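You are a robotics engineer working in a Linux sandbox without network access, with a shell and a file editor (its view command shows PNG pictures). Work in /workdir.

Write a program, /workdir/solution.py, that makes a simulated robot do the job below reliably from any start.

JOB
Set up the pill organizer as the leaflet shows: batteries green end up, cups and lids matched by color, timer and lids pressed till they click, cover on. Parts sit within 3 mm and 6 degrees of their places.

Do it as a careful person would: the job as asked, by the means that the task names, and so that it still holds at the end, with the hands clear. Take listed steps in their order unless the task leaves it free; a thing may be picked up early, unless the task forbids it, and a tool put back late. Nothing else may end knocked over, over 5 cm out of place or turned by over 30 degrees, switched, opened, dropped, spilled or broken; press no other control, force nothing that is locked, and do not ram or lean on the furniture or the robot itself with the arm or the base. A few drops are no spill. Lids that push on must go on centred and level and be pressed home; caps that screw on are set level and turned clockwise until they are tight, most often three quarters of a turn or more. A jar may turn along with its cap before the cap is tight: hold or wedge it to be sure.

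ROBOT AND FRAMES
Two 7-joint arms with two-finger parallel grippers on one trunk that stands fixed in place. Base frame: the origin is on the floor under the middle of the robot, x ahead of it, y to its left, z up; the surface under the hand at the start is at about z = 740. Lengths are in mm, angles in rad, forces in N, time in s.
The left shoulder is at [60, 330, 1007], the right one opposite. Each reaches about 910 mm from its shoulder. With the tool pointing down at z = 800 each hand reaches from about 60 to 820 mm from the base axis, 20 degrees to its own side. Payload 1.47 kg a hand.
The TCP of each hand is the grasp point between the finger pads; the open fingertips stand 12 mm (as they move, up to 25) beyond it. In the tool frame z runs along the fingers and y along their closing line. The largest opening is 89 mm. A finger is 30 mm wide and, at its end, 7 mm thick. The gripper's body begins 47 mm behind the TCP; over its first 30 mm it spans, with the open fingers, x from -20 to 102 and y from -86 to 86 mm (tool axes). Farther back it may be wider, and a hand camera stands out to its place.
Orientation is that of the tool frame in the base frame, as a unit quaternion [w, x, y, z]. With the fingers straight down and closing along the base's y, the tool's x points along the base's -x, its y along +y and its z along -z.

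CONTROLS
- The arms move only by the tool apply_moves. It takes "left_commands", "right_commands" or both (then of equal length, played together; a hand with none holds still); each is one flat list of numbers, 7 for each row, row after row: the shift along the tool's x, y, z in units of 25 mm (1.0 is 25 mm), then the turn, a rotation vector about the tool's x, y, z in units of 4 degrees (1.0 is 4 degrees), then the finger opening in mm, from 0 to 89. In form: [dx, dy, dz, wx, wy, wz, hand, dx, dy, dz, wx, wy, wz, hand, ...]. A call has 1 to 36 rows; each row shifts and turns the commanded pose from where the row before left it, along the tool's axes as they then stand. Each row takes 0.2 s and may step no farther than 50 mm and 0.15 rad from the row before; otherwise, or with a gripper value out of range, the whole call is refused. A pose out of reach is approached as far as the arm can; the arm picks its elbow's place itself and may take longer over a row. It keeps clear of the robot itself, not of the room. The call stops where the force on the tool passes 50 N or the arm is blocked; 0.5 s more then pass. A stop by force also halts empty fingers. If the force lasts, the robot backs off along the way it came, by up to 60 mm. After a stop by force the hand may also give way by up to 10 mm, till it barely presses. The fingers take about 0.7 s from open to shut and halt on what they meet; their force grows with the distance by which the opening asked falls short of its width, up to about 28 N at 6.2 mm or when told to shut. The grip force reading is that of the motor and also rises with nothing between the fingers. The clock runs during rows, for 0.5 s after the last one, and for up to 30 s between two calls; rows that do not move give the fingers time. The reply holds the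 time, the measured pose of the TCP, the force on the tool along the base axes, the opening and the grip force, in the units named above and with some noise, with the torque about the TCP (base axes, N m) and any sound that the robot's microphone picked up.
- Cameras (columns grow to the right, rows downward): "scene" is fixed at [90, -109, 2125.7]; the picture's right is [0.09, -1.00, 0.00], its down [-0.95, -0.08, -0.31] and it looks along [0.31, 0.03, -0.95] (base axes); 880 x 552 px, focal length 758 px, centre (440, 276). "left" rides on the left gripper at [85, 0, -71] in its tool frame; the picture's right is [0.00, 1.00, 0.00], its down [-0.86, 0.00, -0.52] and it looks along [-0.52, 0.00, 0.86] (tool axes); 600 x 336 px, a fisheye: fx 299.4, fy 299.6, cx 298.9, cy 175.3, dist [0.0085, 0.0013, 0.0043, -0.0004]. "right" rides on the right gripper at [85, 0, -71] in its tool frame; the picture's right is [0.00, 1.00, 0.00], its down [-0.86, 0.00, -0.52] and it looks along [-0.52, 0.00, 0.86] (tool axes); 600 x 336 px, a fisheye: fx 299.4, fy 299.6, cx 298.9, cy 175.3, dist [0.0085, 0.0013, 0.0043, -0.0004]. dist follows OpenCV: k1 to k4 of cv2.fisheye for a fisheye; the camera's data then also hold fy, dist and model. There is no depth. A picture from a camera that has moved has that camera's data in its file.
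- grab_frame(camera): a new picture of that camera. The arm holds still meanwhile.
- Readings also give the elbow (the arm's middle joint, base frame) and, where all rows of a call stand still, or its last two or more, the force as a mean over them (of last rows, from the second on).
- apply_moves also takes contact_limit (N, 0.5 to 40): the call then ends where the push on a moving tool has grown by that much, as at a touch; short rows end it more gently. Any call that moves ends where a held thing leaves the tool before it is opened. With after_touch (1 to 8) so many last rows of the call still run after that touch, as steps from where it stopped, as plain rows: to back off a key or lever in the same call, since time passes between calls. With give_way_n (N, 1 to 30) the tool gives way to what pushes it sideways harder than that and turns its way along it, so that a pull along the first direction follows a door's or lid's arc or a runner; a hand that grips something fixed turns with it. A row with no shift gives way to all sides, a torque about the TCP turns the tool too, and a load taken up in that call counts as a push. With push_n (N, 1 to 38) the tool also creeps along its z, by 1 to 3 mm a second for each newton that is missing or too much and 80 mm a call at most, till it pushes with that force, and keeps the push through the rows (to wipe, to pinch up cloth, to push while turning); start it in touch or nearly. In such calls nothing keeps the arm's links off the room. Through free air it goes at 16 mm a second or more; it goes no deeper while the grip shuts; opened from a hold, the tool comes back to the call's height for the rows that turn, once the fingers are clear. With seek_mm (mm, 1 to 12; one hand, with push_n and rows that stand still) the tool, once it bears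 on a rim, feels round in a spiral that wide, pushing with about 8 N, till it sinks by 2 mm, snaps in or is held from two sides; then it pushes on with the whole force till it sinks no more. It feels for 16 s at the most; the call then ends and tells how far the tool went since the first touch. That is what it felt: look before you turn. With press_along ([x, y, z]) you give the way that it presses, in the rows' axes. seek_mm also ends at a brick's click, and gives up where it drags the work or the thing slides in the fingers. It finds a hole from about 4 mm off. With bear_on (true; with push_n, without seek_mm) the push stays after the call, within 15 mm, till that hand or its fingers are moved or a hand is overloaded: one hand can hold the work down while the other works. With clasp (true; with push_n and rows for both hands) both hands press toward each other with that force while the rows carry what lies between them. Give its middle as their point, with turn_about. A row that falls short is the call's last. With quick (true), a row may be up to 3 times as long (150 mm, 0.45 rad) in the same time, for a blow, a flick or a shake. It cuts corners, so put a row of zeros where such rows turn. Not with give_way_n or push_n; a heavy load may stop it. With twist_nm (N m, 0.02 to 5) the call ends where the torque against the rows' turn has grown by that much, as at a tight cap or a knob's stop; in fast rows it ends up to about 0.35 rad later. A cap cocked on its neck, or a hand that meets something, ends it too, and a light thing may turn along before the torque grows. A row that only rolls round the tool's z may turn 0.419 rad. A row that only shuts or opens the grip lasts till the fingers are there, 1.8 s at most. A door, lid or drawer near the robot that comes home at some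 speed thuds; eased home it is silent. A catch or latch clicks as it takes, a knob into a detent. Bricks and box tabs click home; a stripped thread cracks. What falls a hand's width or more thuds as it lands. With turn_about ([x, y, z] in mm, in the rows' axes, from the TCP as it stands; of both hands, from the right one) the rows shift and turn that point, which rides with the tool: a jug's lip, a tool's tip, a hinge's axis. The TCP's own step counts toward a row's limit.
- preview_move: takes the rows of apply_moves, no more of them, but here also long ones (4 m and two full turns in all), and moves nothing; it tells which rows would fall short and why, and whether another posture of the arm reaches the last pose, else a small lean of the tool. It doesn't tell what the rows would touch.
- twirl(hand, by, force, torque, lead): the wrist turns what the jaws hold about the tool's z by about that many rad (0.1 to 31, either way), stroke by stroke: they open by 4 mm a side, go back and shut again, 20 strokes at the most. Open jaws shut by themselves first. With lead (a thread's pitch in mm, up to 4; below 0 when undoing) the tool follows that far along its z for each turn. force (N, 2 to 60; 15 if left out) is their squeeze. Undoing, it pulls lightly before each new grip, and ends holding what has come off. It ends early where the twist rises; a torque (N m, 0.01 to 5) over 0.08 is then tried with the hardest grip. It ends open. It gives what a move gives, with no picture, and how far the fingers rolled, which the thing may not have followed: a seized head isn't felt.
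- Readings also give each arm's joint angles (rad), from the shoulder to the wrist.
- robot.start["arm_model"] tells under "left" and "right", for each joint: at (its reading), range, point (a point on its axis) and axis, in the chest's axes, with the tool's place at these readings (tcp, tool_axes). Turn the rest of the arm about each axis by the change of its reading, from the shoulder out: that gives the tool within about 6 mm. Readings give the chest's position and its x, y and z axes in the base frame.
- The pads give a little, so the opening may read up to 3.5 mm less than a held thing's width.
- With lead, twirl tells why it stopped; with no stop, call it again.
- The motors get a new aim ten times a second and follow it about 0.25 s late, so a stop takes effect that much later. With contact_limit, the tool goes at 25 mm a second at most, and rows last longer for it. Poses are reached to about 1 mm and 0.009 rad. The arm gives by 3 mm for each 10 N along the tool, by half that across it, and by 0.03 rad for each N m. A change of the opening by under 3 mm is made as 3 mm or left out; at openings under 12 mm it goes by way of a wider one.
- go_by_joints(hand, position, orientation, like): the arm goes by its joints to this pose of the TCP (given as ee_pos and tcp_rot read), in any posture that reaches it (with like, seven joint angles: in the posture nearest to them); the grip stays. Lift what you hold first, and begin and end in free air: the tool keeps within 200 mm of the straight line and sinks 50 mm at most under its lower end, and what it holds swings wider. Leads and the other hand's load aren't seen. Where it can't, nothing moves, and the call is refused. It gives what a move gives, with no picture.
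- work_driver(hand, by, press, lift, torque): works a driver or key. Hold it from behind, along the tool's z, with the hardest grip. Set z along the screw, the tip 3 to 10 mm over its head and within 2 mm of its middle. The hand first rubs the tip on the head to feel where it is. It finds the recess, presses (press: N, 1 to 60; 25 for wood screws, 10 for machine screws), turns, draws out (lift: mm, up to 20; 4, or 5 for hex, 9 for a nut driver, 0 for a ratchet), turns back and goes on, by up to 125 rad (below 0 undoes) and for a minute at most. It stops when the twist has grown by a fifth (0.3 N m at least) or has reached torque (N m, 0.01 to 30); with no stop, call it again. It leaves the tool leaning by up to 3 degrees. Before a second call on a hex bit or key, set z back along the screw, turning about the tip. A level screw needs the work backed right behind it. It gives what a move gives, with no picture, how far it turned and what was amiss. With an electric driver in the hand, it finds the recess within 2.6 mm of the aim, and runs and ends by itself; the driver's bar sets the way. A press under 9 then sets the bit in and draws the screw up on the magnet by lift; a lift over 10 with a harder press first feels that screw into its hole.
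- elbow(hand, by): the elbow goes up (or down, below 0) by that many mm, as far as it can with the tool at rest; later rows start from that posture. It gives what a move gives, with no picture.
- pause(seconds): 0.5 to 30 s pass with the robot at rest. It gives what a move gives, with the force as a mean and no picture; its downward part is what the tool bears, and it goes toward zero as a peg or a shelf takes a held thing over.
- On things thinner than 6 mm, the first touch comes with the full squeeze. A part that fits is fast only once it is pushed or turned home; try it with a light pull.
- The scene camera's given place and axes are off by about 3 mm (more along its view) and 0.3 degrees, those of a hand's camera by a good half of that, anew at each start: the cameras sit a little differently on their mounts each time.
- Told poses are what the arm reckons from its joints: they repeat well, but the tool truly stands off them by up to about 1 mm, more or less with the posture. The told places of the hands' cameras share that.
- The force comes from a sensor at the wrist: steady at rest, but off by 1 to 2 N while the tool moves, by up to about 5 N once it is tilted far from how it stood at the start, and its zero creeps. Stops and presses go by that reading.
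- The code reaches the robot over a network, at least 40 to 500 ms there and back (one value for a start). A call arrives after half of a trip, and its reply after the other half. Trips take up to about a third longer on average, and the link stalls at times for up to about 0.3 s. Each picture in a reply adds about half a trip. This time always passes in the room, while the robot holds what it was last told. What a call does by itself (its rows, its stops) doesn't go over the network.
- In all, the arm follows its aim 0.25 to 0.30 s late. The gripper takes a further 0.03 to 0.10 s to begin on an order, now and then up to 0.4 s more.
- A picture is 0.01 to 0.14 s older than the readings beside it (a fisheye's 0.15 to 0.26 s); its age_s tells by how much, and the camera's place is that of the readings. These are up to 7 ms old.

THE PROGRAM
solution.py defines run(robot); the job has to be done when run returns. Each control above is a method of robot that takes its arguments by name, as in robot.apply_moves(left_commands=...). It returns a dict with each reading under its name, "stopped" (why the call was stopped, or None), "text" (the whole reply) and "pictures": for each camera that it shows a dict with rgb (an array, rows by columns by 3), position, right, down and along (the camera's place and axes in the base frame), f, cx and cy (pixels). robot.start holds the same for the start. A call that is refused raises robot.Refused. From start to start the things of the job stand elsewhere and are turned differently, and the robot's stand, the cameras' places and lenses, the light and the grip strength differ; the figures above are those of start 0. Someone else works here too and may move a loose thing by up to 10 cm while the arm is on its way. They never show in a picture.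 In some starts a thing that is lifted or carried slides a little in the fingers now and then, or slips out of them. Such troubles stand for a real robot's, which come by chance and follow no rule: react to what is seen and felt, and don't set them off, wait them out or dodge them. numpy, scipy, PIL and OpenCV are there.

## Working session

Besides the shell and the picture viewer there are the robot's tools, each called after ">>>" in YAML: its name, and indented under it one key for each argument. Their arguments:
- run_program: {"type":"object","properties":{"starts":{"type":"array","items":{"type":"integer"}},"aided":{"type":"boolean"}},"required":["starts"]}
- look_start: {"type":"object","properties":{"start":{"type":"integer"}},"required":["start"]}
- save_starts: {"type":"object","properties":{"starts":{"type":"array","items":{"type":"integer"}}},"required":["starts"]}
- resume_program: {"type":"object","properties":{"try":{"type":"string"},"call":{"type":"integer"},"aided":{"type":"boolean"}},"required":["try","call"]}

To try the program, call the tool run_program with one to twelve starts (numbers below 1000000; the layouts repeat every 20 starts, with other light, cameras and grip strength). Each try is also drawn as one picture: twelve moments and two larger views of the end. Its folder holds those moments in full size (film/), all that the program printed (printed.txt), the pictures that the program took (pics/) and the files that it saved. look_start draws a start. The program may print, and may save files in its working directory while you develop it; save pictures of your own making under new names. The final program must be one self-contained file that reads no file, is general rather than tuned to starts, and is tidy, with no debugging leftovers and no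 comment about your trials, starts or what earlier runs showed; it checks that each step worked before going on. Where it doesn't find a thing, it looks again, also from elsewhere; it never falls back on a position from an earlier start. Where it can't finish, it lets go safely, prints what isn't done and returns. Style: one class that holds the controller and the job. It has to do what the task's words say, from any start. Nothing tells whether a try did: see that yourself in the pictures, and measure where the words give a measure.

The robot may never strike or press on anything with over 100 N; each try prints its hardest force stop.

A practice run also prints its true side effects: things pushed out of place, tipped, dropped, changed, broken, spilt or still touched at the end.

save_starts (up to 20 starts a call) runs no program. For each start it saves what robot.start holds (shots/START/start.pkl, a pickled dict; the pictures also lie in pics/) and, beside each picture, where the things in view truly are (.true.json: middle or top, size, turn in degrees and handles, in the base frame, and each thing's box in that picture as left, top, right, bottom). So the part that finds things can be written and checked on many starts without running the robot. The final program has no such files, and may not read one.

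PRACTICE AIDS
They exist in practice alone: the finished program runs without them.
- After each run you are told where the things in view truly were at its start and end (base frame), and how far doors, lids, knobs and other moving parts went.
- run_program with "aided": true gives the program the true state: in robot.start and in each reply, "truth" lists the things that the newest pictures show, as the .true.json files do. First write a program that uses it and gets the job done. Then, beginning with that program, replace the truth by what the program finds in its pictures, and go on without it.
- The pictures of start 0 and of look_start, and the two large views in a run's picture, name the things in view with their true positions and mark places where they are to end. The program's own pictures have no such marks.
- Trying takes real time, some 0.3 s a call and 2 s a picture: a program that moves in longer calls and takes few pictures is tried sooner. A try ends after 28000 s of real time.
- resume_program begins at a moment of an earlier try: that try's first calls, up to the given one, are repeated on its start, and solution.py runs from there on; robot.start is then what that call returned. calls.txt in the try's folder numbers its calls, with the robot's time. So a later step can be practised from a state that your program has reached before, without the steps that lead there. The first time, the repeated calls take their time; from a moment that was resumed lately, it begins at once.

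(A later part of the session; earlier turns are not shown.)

>>> run_program:
  starts: [35,36,44,45,46,47,48,49,50,51,55,56]

```text
start 35: the program ran to its end; ended at 875 s after 378 calls; force stops 0; side effects: none; picture: runs/024_start35/film.png
truly, at the start (base frame, mm): pill organizer base middle [647.0, -115.0, 762.0], turned -90.0 degrees; day cup middle [458.0, 25.0, 755.0], turned -54.0 degrees; day cup middle [523.0, 242.0, 755.0], turned 13.0 degrees; day cup middle [488.0, 125.0, 755.0], turned -6.0 degrees; day cup middle [585.0, 128.0, 755.0], turned 114.0 degrees; day cup middle [456.0, -50.0, 755.0], turned -92.0 degrees; day cup middle [608.0, 57.0, 755.0], turned -79.0 degrees; day cup middle [709.0, 68.0, 755.0], turned 72.0 degrees; timer battery middle [509.0, 45.0, 765.0], turned -120.0 degrees; timer battery middle [772.0, 70.0, 765.0], turned 97.0 degrees; dust cover middle [734.0, -459.0, 784.0], turned -84.0 degrees; day lid middle [458.0, -497.0, 747.0], turned -24.0 degrees; day lid middle [739.0, -293.0, 747.0], turned -154.0 degrees; day lid middle [513.0, -314.0, 747.0], turned -58.0 degrees; day lid middle [550.0, -464.0, 747.0], turned 124.0 degrees; day lid middle [668.0, -291.0, 747.0], turned -85.0 degrees
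truly, at the end (base frame, mm): pill organizer base middle [647.0, -115.0, 762.0], turned -90.0 degrees; day cup middle [581.0, -115.0, 769.0], turned -57.0 degrees; day cup middle [607.0, -63.0, 769.0], turned -12.0 degrees; day cup middle [662.0, -50.0, 769.0], turned -10.0 degrees; day cup middle [707.0, -86.0, 769.0], turned 74.0 degrees; day cup middle [708.0, -144.0, 769.0], turned -122.0 degrees; day cup middle [663.0, -179.0, 769.0], turned -50.0 degrees; day cup middle [607.0, -166.0, 769.0], turned 83.0 degrees; dust cover middle [647.0, -115.0, 798.0], turned -52.0 degrees; day lid middle [581.0, -115.0, 785.0], turned 21.0 degrees; day lid middle [607.0, -63.0, 785.0], turned -170.0 degrees; day lid middle [662.0, -50.0, 785.0], turned -5.0 degrees; day lid middle [707.0, -86.0, 785.0], turned 141.0 degrees; day lid middle [708.0, -144.0, 785.0], turned -132.0 degrees; day lid middle [663.0, -179.0, 785.0], turned -56.0 degrees; day lid middle [607.0, -166.0, 785.0], turned -56.0 degrees
yellow cup: the fingers did not close on it
The organizer is set up.

start 36: the program ran to its end; ended at 847 s after 439 calls; force stops 0; side effects: none; picture: runs/024_start36/film.png
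truly, at the start (base frame, mm): pill organizer base middle [647.0, -165.0, 762.0], turned -90.0 degrees; day cup middle [381.0, 129.0, 755.0], turned -46.0 degrees; day cup middle [618.0, 155.0, 755.0], turned 120.0 degrees; day cup middle [486.0, 50.0, 755.0], turned -178.0 degrees; day cup middle [549.0, 44.0, 755.0], turned -105.0 degrees; day cup middle [445.0, -120.0, 755.0], turned -88.0 degrees; day cup middle [627.0, 13.0, 755.0], turned -115.0 degrees; day cup middle [813.0, -54.0, 755.0], turned -70.0 degrees; timer battery middle [694.0, 192.0, 765.0], turned 99.0 degrees; timer battery middle [443.0, 96.0, 765.0], turned 50.0 degrees; dust cover middle [889.0, -508.0, 784.0], turned 116.0 degrees; day lid middle [538.0, -660.0, 747.0], turned 167.0 degrees; day lid middle [706.0, -321.0, 747.0], turned 163.0 degrees; day lid middle [469.0, -291.0, 747.0], turned -126.0 degrees; day lid middle [498.0, -538.0, 747.0], turned 148.0 degrees; day lid middle [632.0, -350.0, 747.0], turned 172.0 degrees
truly, at the end (base frame, mm): pill organizer base middle [647.0, -165.0, 762.0], turned -90.0 degrees; day cup middle [581.0, -164.0, 769.0], turned -84.0 degrees; day cup middle [607.0, -113.0, 769.0], turned 99.0 degrees; day cup middle [663.0, -101.0, 769.0], turned -178.0 degrees; day cup middle [707.0, -136.0, 769.0], turned -137.0 degrees; day cup middle [707.0, -194.0, 769.0], turned -114.0 degrees; day cup middle [662.0, -229.0, 769.0], turned -86.0 degrees; day cup middle [606.0, -216.0, 769.0], turned -69.0 degrees; dust cover middle [648.0, -164.0, 798.0], turned 142.0 degrees; day lid middle [581.0, -164.0, 785.0], turned -130.0 degrees; day lid middle [607.0, -113.0, 785.0], turned 135.0 degrees; day lid middle [663.0, -101.0, 785.0], turned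 -81.0 degrees; day lid middle [707.0, -136.0, 785.0], turned 169.0 degrees; day lid middle [707.0, -194.0, 785.0], turned 126.0 degrees; day lid middle [662.0, -229.0, 785.0], turned -65.0 degrees; day lid middle [606.0, -216.0, 785.0], turned 77.0 degrees
cover: it does not go into its place
The organizer is set up.

start 44: the program ran to its end; ended at 696 s after 333 calls; force stops 0; side effects: none; picture: runs/024_start44/film.png
truly, at the start (base frame, mm): pill organizer base middle [597.0, -65.0, 762.0], turned -90.0 degrees; day cup middle [481.0, 232.0, 755.0], turned -5.0 degrees; day cup middle [691.0, 283.0, 755.0], turned 149.0 degrees; day cup middle [372.0, -7.0, 755.0], turned -1.0 degrees; day cup middle [636.0, 196.0, 755.0], turned -84.0 degrees; day cup middle [518.0, 114.0, 755.0], turned -120.0 degrees; day cup middle [579.0, 80.0, 755.0], turned -91.0 degrees; day cup middle [746.0, 13.0, 755.0], turned -113.0 degrees; timer battery middle [766.0, 113.0, 765.0], turned 167.0 degrees; timer battery middle [525.0, 173.0, 765.0], turned 9.0 degrees; dust cover middle [646.0, -392.0, 784.0], turned -70.0 degrees; day lid middle [431.0, -568.0, 747.0], turned 24.0 degrees; day lid middle [660.0, -209.0, 747.0], turned -89.0 degrees; day lid middle [392.0, -200.0, 747.0], turned -86.0 degrees; day lid middle [319.0, -416.0, 747.0], turned 141.0 degrees; day lid middle [591.0, -232.0, 747.0], turned -93.0 degrees
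truly, at the end (base frame, mm): pill organizer base middle [597.0, -65.0, 762.0], turned -90.0 degrees; day cup middle [532.0, -65.0, 769.0], turned -32.0 degrees; day cup middle [557.0, -13.0, 769.0], turned 118.0 degrees; day cup middle [612.0, 0.0, 769.0], turned -25.0 degrees; day cup middle [657.0, -36.0, 769.0], turned -83.0 degrees; day cup middle [657.0, -93.0, 769.0], turned -163.0 degrees; day cup middle [612.0, -129.0, 769.0], turned -90.0 degrees; day cup middle [557.0, -116.0, 769.0], turned 170.0 degrees; dust cover middle [598.0, -64.0, 798.0], turned -37.0 degrees; day lid middle [532.0, -65.0, 785.0], turned 86.0 degrees; day lid middle [557.0, -13.0, 785.0], turned 2.0 degrees; day lid middle [612.0, 0.0, 785.0], turned -56.0 degrees; day lid middle [657.0, -36.0, 785.0], turned 166.0 degrees; day lid middle [657.0, -93.0, 785.0], turned -101.0 degrees; day lid middle [612.0, -129.0, 785.0], turned -54.0 degrees; day lid middle [557.0, -116.0, 785.0], turned -47.0 degrees
The organizer is set up.

start 45: the program ran to its end; ended at 662 s after 334 calls; force stops 0; side effects: none; picture: runs/024_start45/film.png
truly, at the start (base frame, mm): pill organizer base middle [588.0, -158.0, 762.0], turned -96.0 degrees; day cup middle [272.0, -2.0, 755.0], turned 111.0 degrees; day cup middle [486.0, 175.0, 755.0], turned 101.0 degrees; day cup middle [461.0, 36.0, 755.0], turned 104.0 degrees; day cup middle [536.0, 103.0, 755.0], turned -107.0 degrees; day cup middle [366.0, -79.0, 755.0], turned 146.0 degrees; day cup middle [525.0, 3.0, 755.0], turned -178.0 degrees; day cup middle [663.0, 26.0, 755.0], turned -98.0 degrees; timer battery middle [788.0, 116.0, 765.0], turned 128.0 degrees; timer battery middle [678.0, 150.0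, 765.0], turned -14.0 degrees; dust cover middle [611.0, -475.0, 784.0], turned -88.0 degrees; day lid middle [320.0, -614.0, 747.0], turned 138.0 degrees; day lid middle [653.0, -328.0, 747.0], turned -71.0 degrees; day lid middle [362.0, -414.0, 747.0], turned 25.0 degrees; day lid middle [432.0, -516.0, 747.0], turned -61.0 degrees; day lid middle [464.0, -336.0, 747.0], turned -118.0 degrees
truly, at the end (base frame, mm): pill organizer base middle [588.0, -157.0, 762.0], turned -96.0 degrees; day cup middle [523.0, -150.0, 769.0], turned 122.0 degrees; day cup middle [554.0, -101.0, 769.0], turned 92.0 degrees; day cup middle [610.0, -95.0, 769.0], turned 94.0 degrees; day cup middle [651.0, -135.0, 769.0], turned -152.0 degrees; day cup middle [645.0, -192.0, 769.0], turned 109.0 degrees; day cup middle [597.0, -223.0, 769.0], turned -162.0 degrees; day cup middle [542.0, -204.0, 769.0], turned -113.0 degrees; dust cover middle [589.0, -157.0, 798.0], turned -57.0 degrees; day lid middle [523.0, -150.0, 785.0], turned -153.0 degrees; day lid middle [554.0, -101.0, 785.0], turned -16.0 degrees; day lid middle [610.0, -95.0, 785.0], turned 84.0 degrees; day lid middle [651.0, -135.0, 785.0], turned -36.0 degrees; day lid middle [645.0, -192.0, 785.0], turned -124.0 degrees; day lid middle [597.0, -223.0, 785.0], turned 8.0 degrees; day lid middle [542.0, -204.0, 785.0], turned -43.0 degrees
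The organizer is set up.

start 46: the program ran to its end; ended at 904 s after 442 calls; force stops 0; side effects: none; picture: runs/024_start46/film.png
truly, at the start (base frame, mm): pill organizer base middle [569.0, -123.0, 762.0], turned -89.0 degrees; day cup middle [352.0, 152.0, 755.0], turned -6.0 degrees; day cup middle [479.0, 233.0, 755.0], turned 101.0 degrees; day cup middle [347.0, 14.0, 755.0], turned -108.0 degrees; day cup middle [453.0, 142.0, 755.0], turned -63.0 degrees; day cup middle [432.0, 32.0, 755.0], turned -92.0 degrees; day cup middle [530.0, 75.0, 755.0], turned -75.0 degrees; day cup middle [660.0, 61.0, 755.0], turned -79.0 degrees; timer battery middle [664.0, 113.0, 765.0], turned -171.0 degrees; timer battery middle [705.0, 260.0, 765.0], turned -150.0 degrees; dust cover middle [616.0, -428.0, 784.0], turned -92.0 degrees; day lid middle [438.0, -582.0, 747.0], turned 133.0 degrees; day lid middle [631.0, -287.0, 747.0], turned -115.0 degrees; day lid middle [478.0, -391.0, 747.0], turned -84.0 degrees; day lid middle [404.0, -503.0, 747.0], turned 45.0 degrees; day lid middle [459.0, -286.0, 747.0], turned -90.0 degrees
truly, at the end (base frame, mm): pill organizer base middle [569.0, -124.0, 762.0], turned -88.0 degrees; day cup middle [503.0, -125.0, 769.0], turned -21.0 degrees; day cup middle [526.0, -73.0, 769.0], turned 83.0 degrees; day cup middle [582.0, -59.0, 769.0], turned -136.0 degrees; day cup middle [628.0, -93.0, 769.0], turned -110.0 degrees; day cup middle [629.0, -151.0, 769.0], turned -128.0 degrees; day cup middle [585.0, -187.0, 769.0], turned -51.0 degrees; day cup middle [529.0, -176.0, 769.0], turned -152.0 degrees; dust cover middle [569.0, -123.0, 798.0], turned -65.0 degrees; day lid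 middle [503.0, -125.0, 785.0], turned -167.0 degrees; day lid middle [526.0, -73.0, 785.0], turned -70.0 degrees; day lid middle [582.0, -59.0, 785.0], turned -31.0 degrees; day lid middle [628.0, -93.0, 785.0], turned 75.0 degrees; day lid middle [629.0, -151.0, 785.0], turned -139.0 degrees; day lid middle [585.0, -187.0, 785.0], turned 74.0 degrees; day lid middle [529.0, -176.0, 785.0], turned 36.0 degrees
purple lid: it slipped out of the fingers
cover: it is not where it was
cover: it slipped out of the fingers
The organizer is set up.

start 47: the program ran to its end; ended at 1572 s after 620 calls; force stops 0; side effects: none; picture: runs/024_start47/film.png
truly, at the start (base frame, mm): pill organizer base middle [555.0, -6.0, 762.0], turned -92.0 degrees; day cup middle [422.0, 327.0, 755.0], turned -29.0 degrees; day cup middle [521.0, 322.0, 755.0], turned -63.0 degrees; day cup middle [472.0, 191.0, 755.0], turned -84.0 degrees; day cup middle [472.0, 256.0, 755.0], turned -100.0 degrees; day cup middle [378.0, 52.0, 755.0], turned -44.0 degrees; day cup middle [530.0, 185.0, 755.0], turned -100.0 degrees; day cup middle [603.0, 149.0, 755.0], turned -101.0 degrees; timer battery middle [659.0, 149.0, 765.0], turned 130.0 degrees; timer battery middle [707.0, 165.0, 765.0], turned 122.0 degrees; dust cover middle [730.0, -354.0, 784.0], turned -19.0 degrees; day lid middle [513.0, -491.0, 747.0], turned -58.0 degrees; day lid middle [603.0, -172.0, 747.0], turned -110.0 degrees; day lid middle [408.0, -230.0, 747.0], turned -69.0 degrees; day lid middle [455.0, -415.0, 747.0], turned -74.0 degrees; day lid middle [503.0, -227.0, 747.0], turned -160.0 degrees
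truly, at the end (base frame, mm): pill organizer base middle [555.0, -6.0, 762.0], turned -92.0 degrees; day cup middle [489.0, -4.0, 769.0], turned -51.0 degrees; day cup middle [515.0, 47.0, 769.0], turned -122.0 degrees; day cup middle [571.0, 58.0, 769.0], turned -109.0 degrees; day cup middle [616.0, 21.0, 769.0], turned -108.0 degrees; day cup middle [614.0, -36.0, 769.0], turned -57.0 degrees; day cup middle [568.0, -71.0, 769.0], turned -130.0 degrees; day cup middle [513.0, -57.0, 769.0], turned 179.0 degrees; dust cover middle [555.0, -6.0, 798.0], turned 16.0 degrees; day lid middle [489.0, -4.0, 785.0], turned -12.0 degrees; day lid middle [515.0, 47.0, 785.0], turned -157.0 degrees; day lid middle [571.0, 58.0, 785.0], turned -36.0 degrees; day lid middle [616.0, 21.0, 785.0], turned -58.0 degrees; day lid middle [614.0, -36.0, 785.0], turned -175.0 degrees; day lid middle [568.0, -71.0, 785.0], turned -166.0 degrees; day lid middle [513.0, -57.0, 785.0], turned 143.0 degrees
red cup: it slipped out of the fingers
orange cup: the fingers did not close on it
yellow cup: it slipped out of the fingers
yellow cup: the yellow cup had to be put on a free spot first
orange lid: it slipped out of the fingers
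orange lid: the orange lid had to be put on a free spot first
orange lid: the orange lid had to be put on a free spot first
The organizer is set up.

start 48: the program ran to its end; ended at 861 s after 419 calls; force stops 0; side effects: none; picture: runs/024_start48/film.png
truly, at the start (base frame, mm): pill organizer base middle [647.0, 35.0, 762.0], turned -90.0 degrees; day cup middle [704.0, 191.0, 755.0], turned -17.0 degrees; day cup middle [687.0, 400.0, 755.0], turned 14.0 degrees; day cup middle [436.0, 225.0, 755.0], turned -105.0 degrees; day cup middle [579.0, 315.0, 755.0], turned -78.0 degrees; day cup middle [481.0, 135.0, 755.0], turned -56.0 degrees; day cup middle [552.0, 215.0, 755.0], turned -89.0 degrees; day cup middle [805.0, 235.0, 755.0], turned -16.0 degrees; timer battery middle [500.0, 196.0, 765.0], turned 173.0 degrees; timer battery middle [488.0, 324.0, 765.0], turned 173.0 degrees; dust cover middle [808.0, -357.0, 784.0], turned -130.0 degrees; day lid middle [624.0, -341.0, 747.0], turned 100.0 degrees; day lid middle [753.0, -129.0, 747.0], turned -102.0 degrees; day lid middle [549.0, -172.0, 747.0], turned 78.0 degrees; day lid middle [452.0, -270.0, 747.0], turned -79.0 degrees; day lid middle [691.0, -171.0, 747.0], turned -7.0 degrees
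truly, at the end (base frame, mm): pill organizer base middle [646.0, 34.0, 762.0], turned -90.0 degrees; day cup middle [580.0, 34.0, 769.0], turned -35.0 degrees; day cup middle [605.0, 85.0, 769.0], turned -17.0 degrees; day cup middle [660.0, 98.0, 769.0], turned -162.0 degrees; day cup middle [706.0, 63.0, 769.0], turned -88.0 degrees; day cup middle [706.0, 6.0, 769.0], turned -77.0 degrees; day cup middle [661.0, -30.0, 769.0], turned -126.0 degrees; day cup middle [606.0, -18.0, 769.0], turned 19.0 degrees; dust cover middle [645.0, 34.0, 798.0], turned -96.0 degrees; day lid middle [580.0, 34.0, 785.0], turned 104.0 degrees; day lid middle [605.0, 85.0, 785.0], turned -21.0 degrees; day lid middle [660.0, 98.0, 785.0], turned 103.0 degrees; day lid middle [706.0, 63.0, 785.0], turned -86.0 degrees; day lid middle [706.0, 6.0, 785.0], turned -8.0 degrees; day lid middle [661.0, -30.0, 785.0], turned -51.0 degrees; day lid middle [606.0, -18.0, 785.0], turned 168.0 degrees
red lid: it slipped out of the fingers
blue lid: it did not click
The organizer is set up.

start 49: the program ran to its end; ended at 905 s after 413 calls; force stops 0; side effects: none; picture: runs/024_start49/film.png
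truly, at the start (base frame, mm): pill organizer base middle [547.0, -165.0, 762.0], turned -90.0 degrees; day cup middle [382.0, 111.0, 755.0], turned -81.0 degrees; day cup middle [502.0, 200.0, 755.0], turned -23.0 degrees; day cup middle [365.0, -24.0, 755.0], turned -108.0 degrees; day cup middle [546.0, 117.0, 755.0], turned -93.0 degrees; day cup middle [443.0, 7.0, 755.0], turned -76.0 degrees; day cup middle [535.0, 24.0, 755.0], turned 138.0 degrees; day cup middle [607.0, -4.0, 755.0], turned -77.0 degrees; timer battery middle [486.0, 127.0, 765.0], turned -165.0 degrees; timer battery middle [441.0, 183.0, 765.0], turned -1.0 degrees; dust cover middle [655.0, -525.0, 784.0], turned 90.0 degrees; day lid middle [291.0, -632.0, 747.0], turned -125.0 degrees; day lid middle [514.0, -439.0, 747.0], turned -84.0 degrees; day lid middle [439.0, -407.0, 747.0], turned -139.0 degrees; day lid middle [331.0, -561.0, 747.0], turned 16.0 degrees; day lid middle [583.0, -325.0, 747.0], turned -94.0 degrees
truly, at the end (base frame, mm): pill organizer base middle [548.0, -165.0, 762.0], turned -90.0 degrees; day cup middle [482.0, -164.0, 769.0], turned -84.0 degrees; day cup middle [507.0, -113.0, 769.0], turned -82.0 degrees; day cup middle [563.0, -100.0, 769.0], turned -140.0 degrees; day cup middle [607.0, -136.0, 769.0], turned -135.0 degrees; day cup middle [607.0, -193.0, 769.0], turned -104.0 degrees; day cup middle [562.0, -229.0, 769.0], turned 163.0 degrees; day cup middle [507.0, -216.0, 769.0], turned -83.0 degrees; dust cover middle [547.0, -165.0, 798.0], turned 127.0 degrees; day lid middle [482.0, -164.0, 785.0], turned -52.0 degrees; day lid middle [507.0, -113.0, 785.0], turned -95.0 degrees; day lid middle [563.0, -100.0, 785.0], turned -72.0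 degrees; day lid middle [607.0, -136.0, 785.0], turned 56.0 degrees; day lid middle [607.0, -193.0, 785.0], turned -141.0 degrees; day lid middle [562.0, -229.0, 785.0], turned -55.0 degrees; day lid middle [507.0, -216.0, 785.0], turned 146.0 degrees
red cup: it slipped out of the fingers
yellow cup: the fingers did not close on it
The organizer is set up.

start 50: the program ran to its end; ended at 888 s after 411 calls; force stops 0; side effects: none; picture: runs/024_start50/film.png
truly, at the start (base frame, mm): pill organizer base middle [597.0, -165.0, 762.0], turned -90.0 degrees; day cup middle [336.0, 77.0, 755.0], turned -137.0 degrees; day cup middle [515.0, 108.0, 755.0], turned 145.0 degrees; day cup middle [419.0, 46.0, 755.0], turned 158.0 degrees; day cup middle [590.0, 90.0, 755.0], turned 12.0 degrees; day cup middle [399.0, -141.0, 755.0], turned -111.0 degrees; day cup middle [510.0, 0.0, 755.0], turned -69.0 degrees; day cup middle [672.0, 15.0, 755.0], turned -81.0 degrees; timer battery middle [748.0, -39.0, 765.0], turned -50.0 degrees; timer battery middle [725.0, 35.0, 765.0], turned -170.0 degrees; dust cover middle [712.0, -514.0, 784.0], turned -101.0 degrees; day lid middle [322.0, -578.0, 747.0], turned 139.0 degrees; day lid middle [747.0, -311.0, 747.0], turned -98.0 degrees; day lid middle [381.0, -327.0, 747.0], turned -62.0 degrees; day lid middle [398.0, -422.0, 747.0], turned 167.0 degrees; day lid middle [630.0, -342.0, 747.0], turned -105.0 degrees
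truly, at the end (base frame, mm): pill organizer base middle [597.0, -165.0, 762.0], turned -90.0 degrees; day cup middle [531.0, -164.0, 769.0], turned -141.0 degrees; day cup middle [556.0, -114.0, 769.0], turned 99.0 degrees; day cup middle [612.0, -101.0, 769.0], turned 154.0 degrees; day cup middle [657.0, -136.0, 769.0], turned -18.0 degrees; day cup middle [657.0, -193.0, 769.0], turned -137.0 degrees; day cup middle [612.0, -229.0, 769.0], turned -45.0 degrees; day cup middle [556.0, -217.0, 769.0], turned -37.0 degrees; dust cover middle [597.0, -165.0, 798.0], turned -68.0 degrees; day lid middle [531.0, -164.0, 785.0], turned -159.0 degrees; day lid middle [556.0, -114.0, 785.0], turned -131.0 degrees; day lid middle [612.0, -101.0, 785.0], turned -15.0 degrees; day lid middle [657.0, -136.0, 785.0], turned -180.0 degrees; day lid middle [657.0, -193.0, 785.0], turned -150.0 degrees; day lid middle [612.0, -229.0, 785.0], turned -14.0 degrees; day lid middle [556.0, -217.0, 785.0], turned -68.0 degrees
orange lid: it slipped out of the fingers
yellow lid: the fingers met something on their way down
The organizer is set up.

start 51: the program ran to its end; ended at 742 s after 342 calls; force stops 0; side effects: none; picture: runs/024_start51/film.png
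truly, at the start (base frame, mm): pill organizer base middle [588.0, 31.0, 762.0], turned -99.0 degrees; day cup middle [444.0, 318.0, 755.0], turned -167.0 degrees; day cup middle [543.0, 362.0, 755.0], turned -84.0 degrees; day cup middle [523.0, 289.0, 755.0], turned -79.0 degrees; day cup middle [520.0, 223.0, 755.0], turned -81.0 degrees; day cup middle [416.0, 247.0, 755.0], turned 97.0 degrees; day cup middle [580.0, 203.0, 755.0], turned -90.0 degrees; day cup middle [642.0, 204.0, 755.0], turned 139.0 degrees; timer battery middle [627.0, 394.0, 765.0], turned 137.0 degrees; timer battery middle [623.0, 300.0, 765.0], turned -78.0 degrees; dust cover middle [680.0, -327.0, 784.0], turned -7.0 degrees; day lid middle [503.0, -381.0, 747.0], turned -40.0 degrees; day lid middle [662.0, -138.0, 747.0], turned -84.0 degrees; day lid middle [493.0, -151.0, 747.0], turned -1.0 degrees; day lid middle [387.0, -279.0, 747.0], turned -107.0 degrees; day lid middle [573.0, -172.0, 747.0], turned -74.0 degrees
truly, at the end (base frame, mm): pill organizer base middle [588.0, 31.0, 762.0], turned -99.0 degrees; day cup middle [522.0, 41.0, 769.0], turned 163.0 degrees; day cup middle [555.0, 89.0, 769.0], turned -113.0 degrees; day cup middle [612.0, 93.0, 769.0], turned -47.0 degrees; day cup middle [651.0, 51.0, 769.0], turned -92.0 degrees; day cup middle [642.0, -6.0, 769.0], turned 50.0 degrees; day cup middle [593.0, -34.0, 769.0], turned -131.0 degrees; day cup middle [539.0, -13.0, 769.0], turned 166.0 degrees; dust cover middle [589.0, 31.0, 798.0], turned 27.0 degrees; day lid middle [522.0, 41.0, 785.0], turned -15.0 degrees; day lid middle [555.0, 89.0, 785.0], turned -31.0 degrees; day lid middle [612.0, 93.0, 785.0], turned 14.0 degrees; day lid middle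 [651.0, 51.0, 785.0], turned -123.0 degrees; day lid middle [642.0, -6.0, 785.0], turned -103.0 degrees; day lid middle [593.0, -34.0, 785.0], turned -85.0 degrees; day lid middle [539.0, -13.0, 785.0], turned 82.0 degrees
The organizer is set up.

start 55: the program ran to its end; ended at 928 s after 453 calls; force stops 0; side effects: none; picture: runs/024_start55/film.png
truly, at the start (base frame, mm): pill organizer base middle [647.0, -115.0, 762.0], turned -90.0 degrees; day cup middle [458.0, 25.0, 755.0], turned -54.0 degrees; day cup middle [523.0, 242.0, 755.0], turned 13.0 degrees; day cup middle [488.0, 125.0, 755.0], turned -6.0 degrees; day cup middle [585.0, 128.0, 755.0], turned 114.0 degrees; day cup middle [456.0, -50.0, 755.0], turned -92.0 degrees; day cup middle [608.0, 57.0, 755.0], turned -79.0 degrees; day cup middle [709.0, 68.0, 755.0], turned 72.0 degrees; timer battery middle [509.0, 45.0, 765.0], turned -120.0 degrees; timer battery middle [772.0, 70.0, 765.0], turned 97.0 degrees; dust cover middle [734.0, -459.0, 784.0], turned -84.0 degrees; day lid middle [458.0, -497.0, 747.0], turned -24.0 degrees; day lid middle [739.0, -293.0, 747.0], turned -154.0 degrees; day lid middle [513.0, -314.0, 747.0], turned -58.0 degrees; day lid middle [550.0, -464.0, 747.0], turned 124.0 degrees; day lid middle [668.0, -291.0, 747.0], turned -85.0 degrees
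truly, at the end (base frame, mm): pill organizer base middle [648.0, -115.0, 762.0], turned -90.0 degrees; day cup middle [581.0, -114.0, 769.0], turned -58.0 degrees; day cup middle [607.0, -63.0, 769.0], turned -13.0 degrees; day cup middle [663.0, -50.0, 769.0], turned -17.0 degrees; day cup middle [707.0, -85.0, 769.0], turned 77.0 degrees; day cup middle [707.0, -143.0, 769.0], turned -122.0 degrees; day cup middle [663.0, -178.0, 769.0], turned -37.0 degrees; day cup middle [607.0, -166.0, 769.0], turned 109.0 degrees; dust cover middle [649.0, -114.0, 798.0], turned -57.0 degrees; day lid middle [581.0, -114.0, 785.0], turned 20.0 degrees; day lid middle [607.0, -63.0, 785.0], turned -39.0 degrees; day lid middle [663.0, -50.0, 785.0], turned -4.0 degrees; day lid middle [707.0, -85.0, 785.0], turned 141.0 degrees; day lid middle [707.0, -143.0, 785.0], turned -92.0 degrees; day lid middle [663.0, -178.0, 785.0], turned -9.0 degrees; day lid middle [607.0, -166.0, 785.0], turned -56.0 degrees
orange lid: it slipped out of the fingers
purple lid: it slipped out of the fingers
cover: it slipped out of the fingers
The organizer is set up.

start 56: the program ran to its end; ended at 1248 s after 587 calls; force stops 0; side effects: none; picture: runs/024_start56/film.png
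truly, at the start (base frame, mm): pill organizer base middle [647.0, -165.0, 762.0], turned -90.0 degrees; day cup middle [381.0, 129.0, 755.0], turned -46.0 degrees; day cup middle [618.0, 155.0, 755.0], turned 120.0 degrees; day cup middle [486.0, 50.0, 755.0], turned -178.0 degrees; day cup middle [549.0, 44.0, 755.0], turned -105.0 degrees; day cup middle [445.0, -120.0, 755.0], turned -88.0 degrees; day cup middle [627.0, 13.0, 755.0], turned -115.0 degrees; day cup middle [813.0, -54.0, 755.0], turned -70.0 degrees; timer battery middle [694.0, 192.0, 765.0], turned 99.0 degrees; timer battery middle [443.0, 96.0, 765.0], turned 50.0 degrees; dust cover middle [889.0, -508.0, 784.0], turned 116.0 degrees; day lid middle [538.0, -660.0, 747.0], turned 167.0 degrees; day lid middle [706.0, -321.0, 747.0], turned 163.0 degrees; day lid middle [469.0, -291.0, 747.0], turned -126.0 degrees; day lid middle [498.0, -538.0, 747.0], turned 148.0 degrees; day lid middle [632.0, -350.0, 747.0], turned 172.0 degrees
truly, at the end (base frame, mm): pill organizer base middle [646.0, -165.0, 762.0], turned -90.0 degrees; day cup middle [580.0, -164.0, 769.0], turned -85.0 degrees; day cup middle [605.0, -113.0, 769.0], turned 108.0 degrees; day cup middle [661.0, -101.0, 769.0], turned -178.0 degrees; day cup middle [706.0, -136.0, 769.0], turned -136.0 degrees; day cup middle [706.0, -194.0, 769.0], turned -103.0 degrees; day cup middle [661.0, -229.0, 769.0], turned -87.0 degrees; day cup middle [605.0, -216.0, 769.0], turned -63.0 degrees; dust cover middle [647.0, -165.0, 798.0], turned 140.0 degrees; day lid middle [580.0, -164.0, 785.0], turned -131.0 degrees; day lid middle [605.0, -113.0, 785.0], turned 134.0 degrees; day lid middle [661.0, -101.0, 785.0], turned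 -79.0 degrees; day lid middle [706.0, -136.0, 785.0], turned 169.0 degrees; day lid middle [706.0, -194.0, 785.0], turned 124.0 degrees; day lid middle [661.0, -229.0, 785.0], turned -74.0 degrees; day lid middle [605.0, -216.0, 785.0], turned 77.0 degrees
pink cup: the fingers did not close on it
pink cup: the pink cup had to be put on a free spot first
pink cup: it slipped out of the fingers
blue lid: it slipped out of the fingers
cover: it does not go into its place
The organizer is set up.
```

```bash
cd /workdir && ls && ls runs | tail -15 && ls runs/024_start36 && cat runs/024_start36/printed.txt && cat runs/024_start56/printed.txt && wc -l solution.py
```

```text
build.sh
cam.py
cases.py
devlib.py
dv.py
fit.py
fp.py
harness.py
hs.py
m1.py
mkworld.py
pics
rec.py
runs
shots
show.py
slips.py
snap.py
snaps
sol.py
sol_v2.py
sol_v3.py
solution.py
src
src_v1
src_v2
start0
summ.py
t1.py
t10.py
t11.py
t12.py
t13.py
t14.py
t15.py
t16.py
t17.py
t18.py
t19.py
t2.py
t20.py
t21.py
t22.py
t23.py
t24.py
t25.py
t26.py
t27.py
t28.py
t29.py
t3.py
t30.py
t31.py
t32.py
t33.py
t34.py
t35.py
t36.py
t37.py
t38.py
t39.py
t4.py
t40.py
t5.py
t6.py
t7.py
t8.py
t9.py
tr.py
v
x_drop.py
x_probe.py
x_res.py
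x_stats.py
x_timer.py
023_start41
023_start42
023_start43
024_start35
024_start36
024_start44
024_start45
024_start46
024_start47
024_start48
024_start49
024_start50
024_start51
024_start55
024_start56
calls.txt
film
film.png
pics
printed.txt
solution.py
cover: it does not go into its place
The organizer is set up.
pink cup: the fingers did not close on it
pink cup: the pink cup had to be put on a free spot first
pink cup: it slipped out of the fingers
blue lid: it slipped out of the fingers
cover: it does not go into its place
The organizer is set up.
1585 solution.py
```

View /workdir/runs/024_start36/film.png

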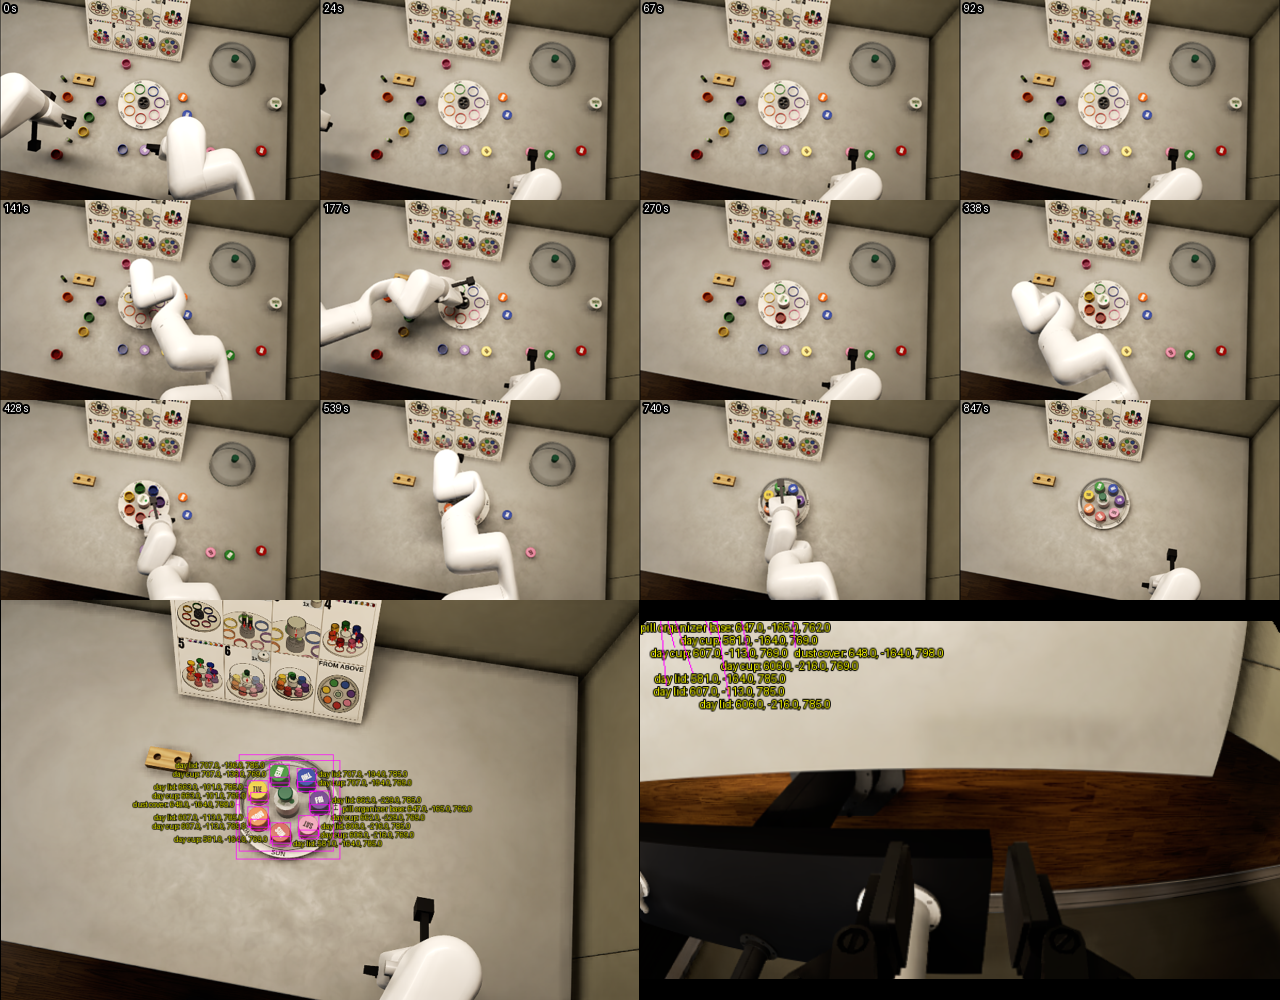

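```bash
cd /workdir && tail -45 runs/024_start36/calls.txt | cut -c1-220; ls runs/024_start36/pics | tail -30; grep -n "does not go into" -B70 -A25 src/e_job.py | sed -n 1,200p
```

```text
395 759.8 s apply_moves
396 761.0 s apply_moves
397 764.6 s apply_moves
398 765.8 s elbow
399 769.2 s apply_moves
400 770.8 s apply_moves
401 770.9 s grab_frame
402 773.6 s apply_moves
403 773.7 s grab_frame
404 776.7 s apply_moves
405 776.8 s grab_frame
406 779.1 s apply_moves
407 779.2 s grab_frame
408 783.7 s apply_moves
409 786.1 s apply_moves
410 792.5 s go_by_joints
411 794.5 s apply_moves
412 796.2 s apply_moves
413 796.2 s grab_frame
414 798.5 s apply_moves
415 798.6 s grab_frame
416 801.3 s apply_moves
417 801.4 s grab_frame
418 803.6 s apply_moves
419 803.7 s grab_frame
420 806.8 s apply_moves
421 814.8 s apply_moves
422 814.9 s grab_frame
423 816.5 s apply_moves
424 819.4 s apply_moves
425 819.4 s grab_frame
426 821.1 s apply_moves
427 822.7 s apply_moves
428 822.8 s grab_frame
429 826.8 s apply_moves
430 826.9 s grab_frame
431 829.2 s apply_moves
432 833.9 s apply_moves
433 837.2 s apply_moves
434 838.2 s apply_moves
435 839.8 s apply_moves
436 839.9 s grab_frame
437 841.2 s apply_moves
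438 842.5 s apply_moves
439 846.7 s apply_moves
419_right.json
419_right.png
423_right.json
423_right.png
447_left.json
447_left.png
449_left.json
449_left.png
451_left.json
451_left.png
453_left.json
453_left.png
460_right.json
460_right.png
462_right.json
462_right.png
464_right.json
464_right.png
466_right.json
466_right.png
469_right.json
469_right.png
472_right.json
472_right.png
475_right.json
475_right.png
478_right.json
478_right.png
484_right.json
484_right.png
435-            self.set_fingers(hand, opening)
436-            raise RuntimeError("the fingers did not close on it")
437-        self.held[hand], self.loose = held, [other for other in self.loose if other is not part]
438-
439-    def gauge(self, hand, view, freedom=(0.25, 0.5, 1.2)):
440-        """Measures how the part lies in the fingers, where it may have slid up or down, and gives it as it stands."""
441-        held, tool, frame = self.held[hand], view.tool, axes_of(self.poses[hand] * [1, 1, 1, 1, 0])
442-        if self.read(hand, "gripper_width") < held.width - 6:
443-            self.lose_load(hand)
444-        options = []
445-        for slide in (0, -4, 4, -8, 8, -12, 12):
446-            part = changed(held, p=tool.p + tool.R @ held.p + UP * slide, R=tool.R @ held.R)
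447-            part = fit([view], part, (*freedom, 0, 0, 0.1 * (part.kind == "timer")), [self.base], (6, 3, 2.5), frame)
448-            options.append((part.score - (0.12 + abs(slide) / 200 if slide else 0), part))
449-            if part.score > 0.7 and not slide:
450-                break
451-        part = max(options, key=lambda option: option[0])[1]
452-        self.held[hand] = changed(part, p=(part.p - tool.p) @ tool.R, R=tool.R.T @ part.R)
453-        return part
454-
455-    def sight(self, hand, step):
456-        """Holds the part beside its seat, measures both, and gives the pose that seats it."""
457-        held, tilt = self.held[hand], self.poses[hand][4]
458-        cost, pose = self.seat_stance(hand, held, step, tilt)
459-        if not np.isfinite(cost):
460-            raise RuntimeError("the hand cannot get at its place")
461-        back = forward_of(pose) * (0 if held.kind == "cover" else -35)
462-        heights = np.array([shifted(pose, back + UP * z) for z in np.arange(KINDS[held.kind].entry + 14, 150, 4)])
463-        gaps = clearance(heights, self.outer_points(hand), self.columns(), self.barriers)
464-        self.travel(hand, heights[np.argmax(gaps >= min(gaps.max(), 14))])
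465-        view = self.look(hand)
466-        base = fit([view], self.base, (3, 3, 1.5, 0, 0, 0.03), [self.gauge(hand, view)], (8, 4, 2.5, 2.5))
467-        if base.score < 0.5:
468-            raise RuntimeError("the base is not where it was")
469-        self.base = changed(base, p=np.array([*base.p[:2], self.base.p[2]]))
470-        return holding_at(self.held[hand], self.seat_of(step, base), pose[3], tilt)
471-
472-    def seat(self, hand, goal, beyond):
473-        """Lowers the held part to a pose, and tries round it if it meets a rim; tells whether it got there."""
474-        gap = self.lower(hand, goal, 2.0, beyond=beyond)
475-        if abs(gap) > SEATED_WITHIN:
476-            before = self.held[hand].p
477-            self.gauge(hand, self.look(hand))
478-            slide = axes_of(goal)[2] @ (before - self.held[hand].p)
479-            if abs(slide) > 2:
480-                goal, gap = shifted(goal, UP * slide), gap - slide
481-        if gap > SEATED_WITHIN and self.held[hand].kind == "timer":
482-            self.wiggle_down(hand)
483-            return self.poses[hand][2] - goal[2] < 5.5
484-        for attempt in range(6):
485-            if gap > SEATED_WITHIN:
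486-                aim = shifted(goal, turned(UP * 2.4 * attempt) @ forward_of(goal) * -(0.9 + 0.15 * attempt))
487-                self.move(hand, shifted(aim, UP * (gap + 4)))
488-                gap = self.lower(hand, aim, 1.5, beyond=min(beyond, 5))
489-        return gap <= SEATED_WITHIN
490-
491-    def press(self, hand, force):
492-        """Presses straight down with a force, unless there has been a click already."""
493-        if not self.clicked:
494-            self.lower(hand, self.poses[hand], 1.5, force, beyond=0.7 * force + 5)
495-
496-    def place(self, hand, step):
497-        """Sets the held part in its seat, presses it home if it clicks, and lets go."""
498-        fall = self.free_fall(step)
499-        for _ in range(3):
500-            goal = self.sight(hand, step)
501-            self.travel(hand, shifted(goal, UP * (KINDS[step[0]].entry + 6 - fall)))
502-            if self.seat(hand, goal, 0 if fall else 12):
503-                break
504-        else:
505:            raise RuntimeError("it does not go into its place")
506-        for force in (20, 30) if step[0] in CLICKING else ():
507-            self.press(hand, force)
508-        self.let_go(hand, 8)
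509-        self.inspect(hand, step)
510-        if step[0] in CLICKING and not self.clicked:
511-            raise RuntimeError("it did not click")
512-        self.note_done(step)
513-
514-    def let_go(self, hand, room):
515-        self.held[hand] = None
516-        self.set_fingers(hand, self.read(hand, "gripper_width") + room)
517-        self.move(hand, shifted(self.poses[hand], UP * HOVER))
518-
519-    def inspect(self, hand, step):
520-        """Checks in a picture that a part is in its place. From straight above, the timer is white on white."""
521-        view = self.look(hand)
522-        base = fit([view], make_base(self.base.p, self.base.R, [*self.seated, step]), (2, 2, 1.5, 0, 0, 0.02),
523-                   reaches=(6, 3))
524-        part = part_in_seat(base, step)
525-        seen = fit([view], part, (2, 2, 0), [make_base(base.p, base.R, self.seated)], (6, 3))
526-        if (seen.score < 0.35 or apart(seen, part) > 2.4) and (part.kind != "timer" or seen.count > 10):
527-            raise RuntimeError("it does not sit right")
528-
529-    def note_done(self, step):
530-        self.seated.append(step)
```

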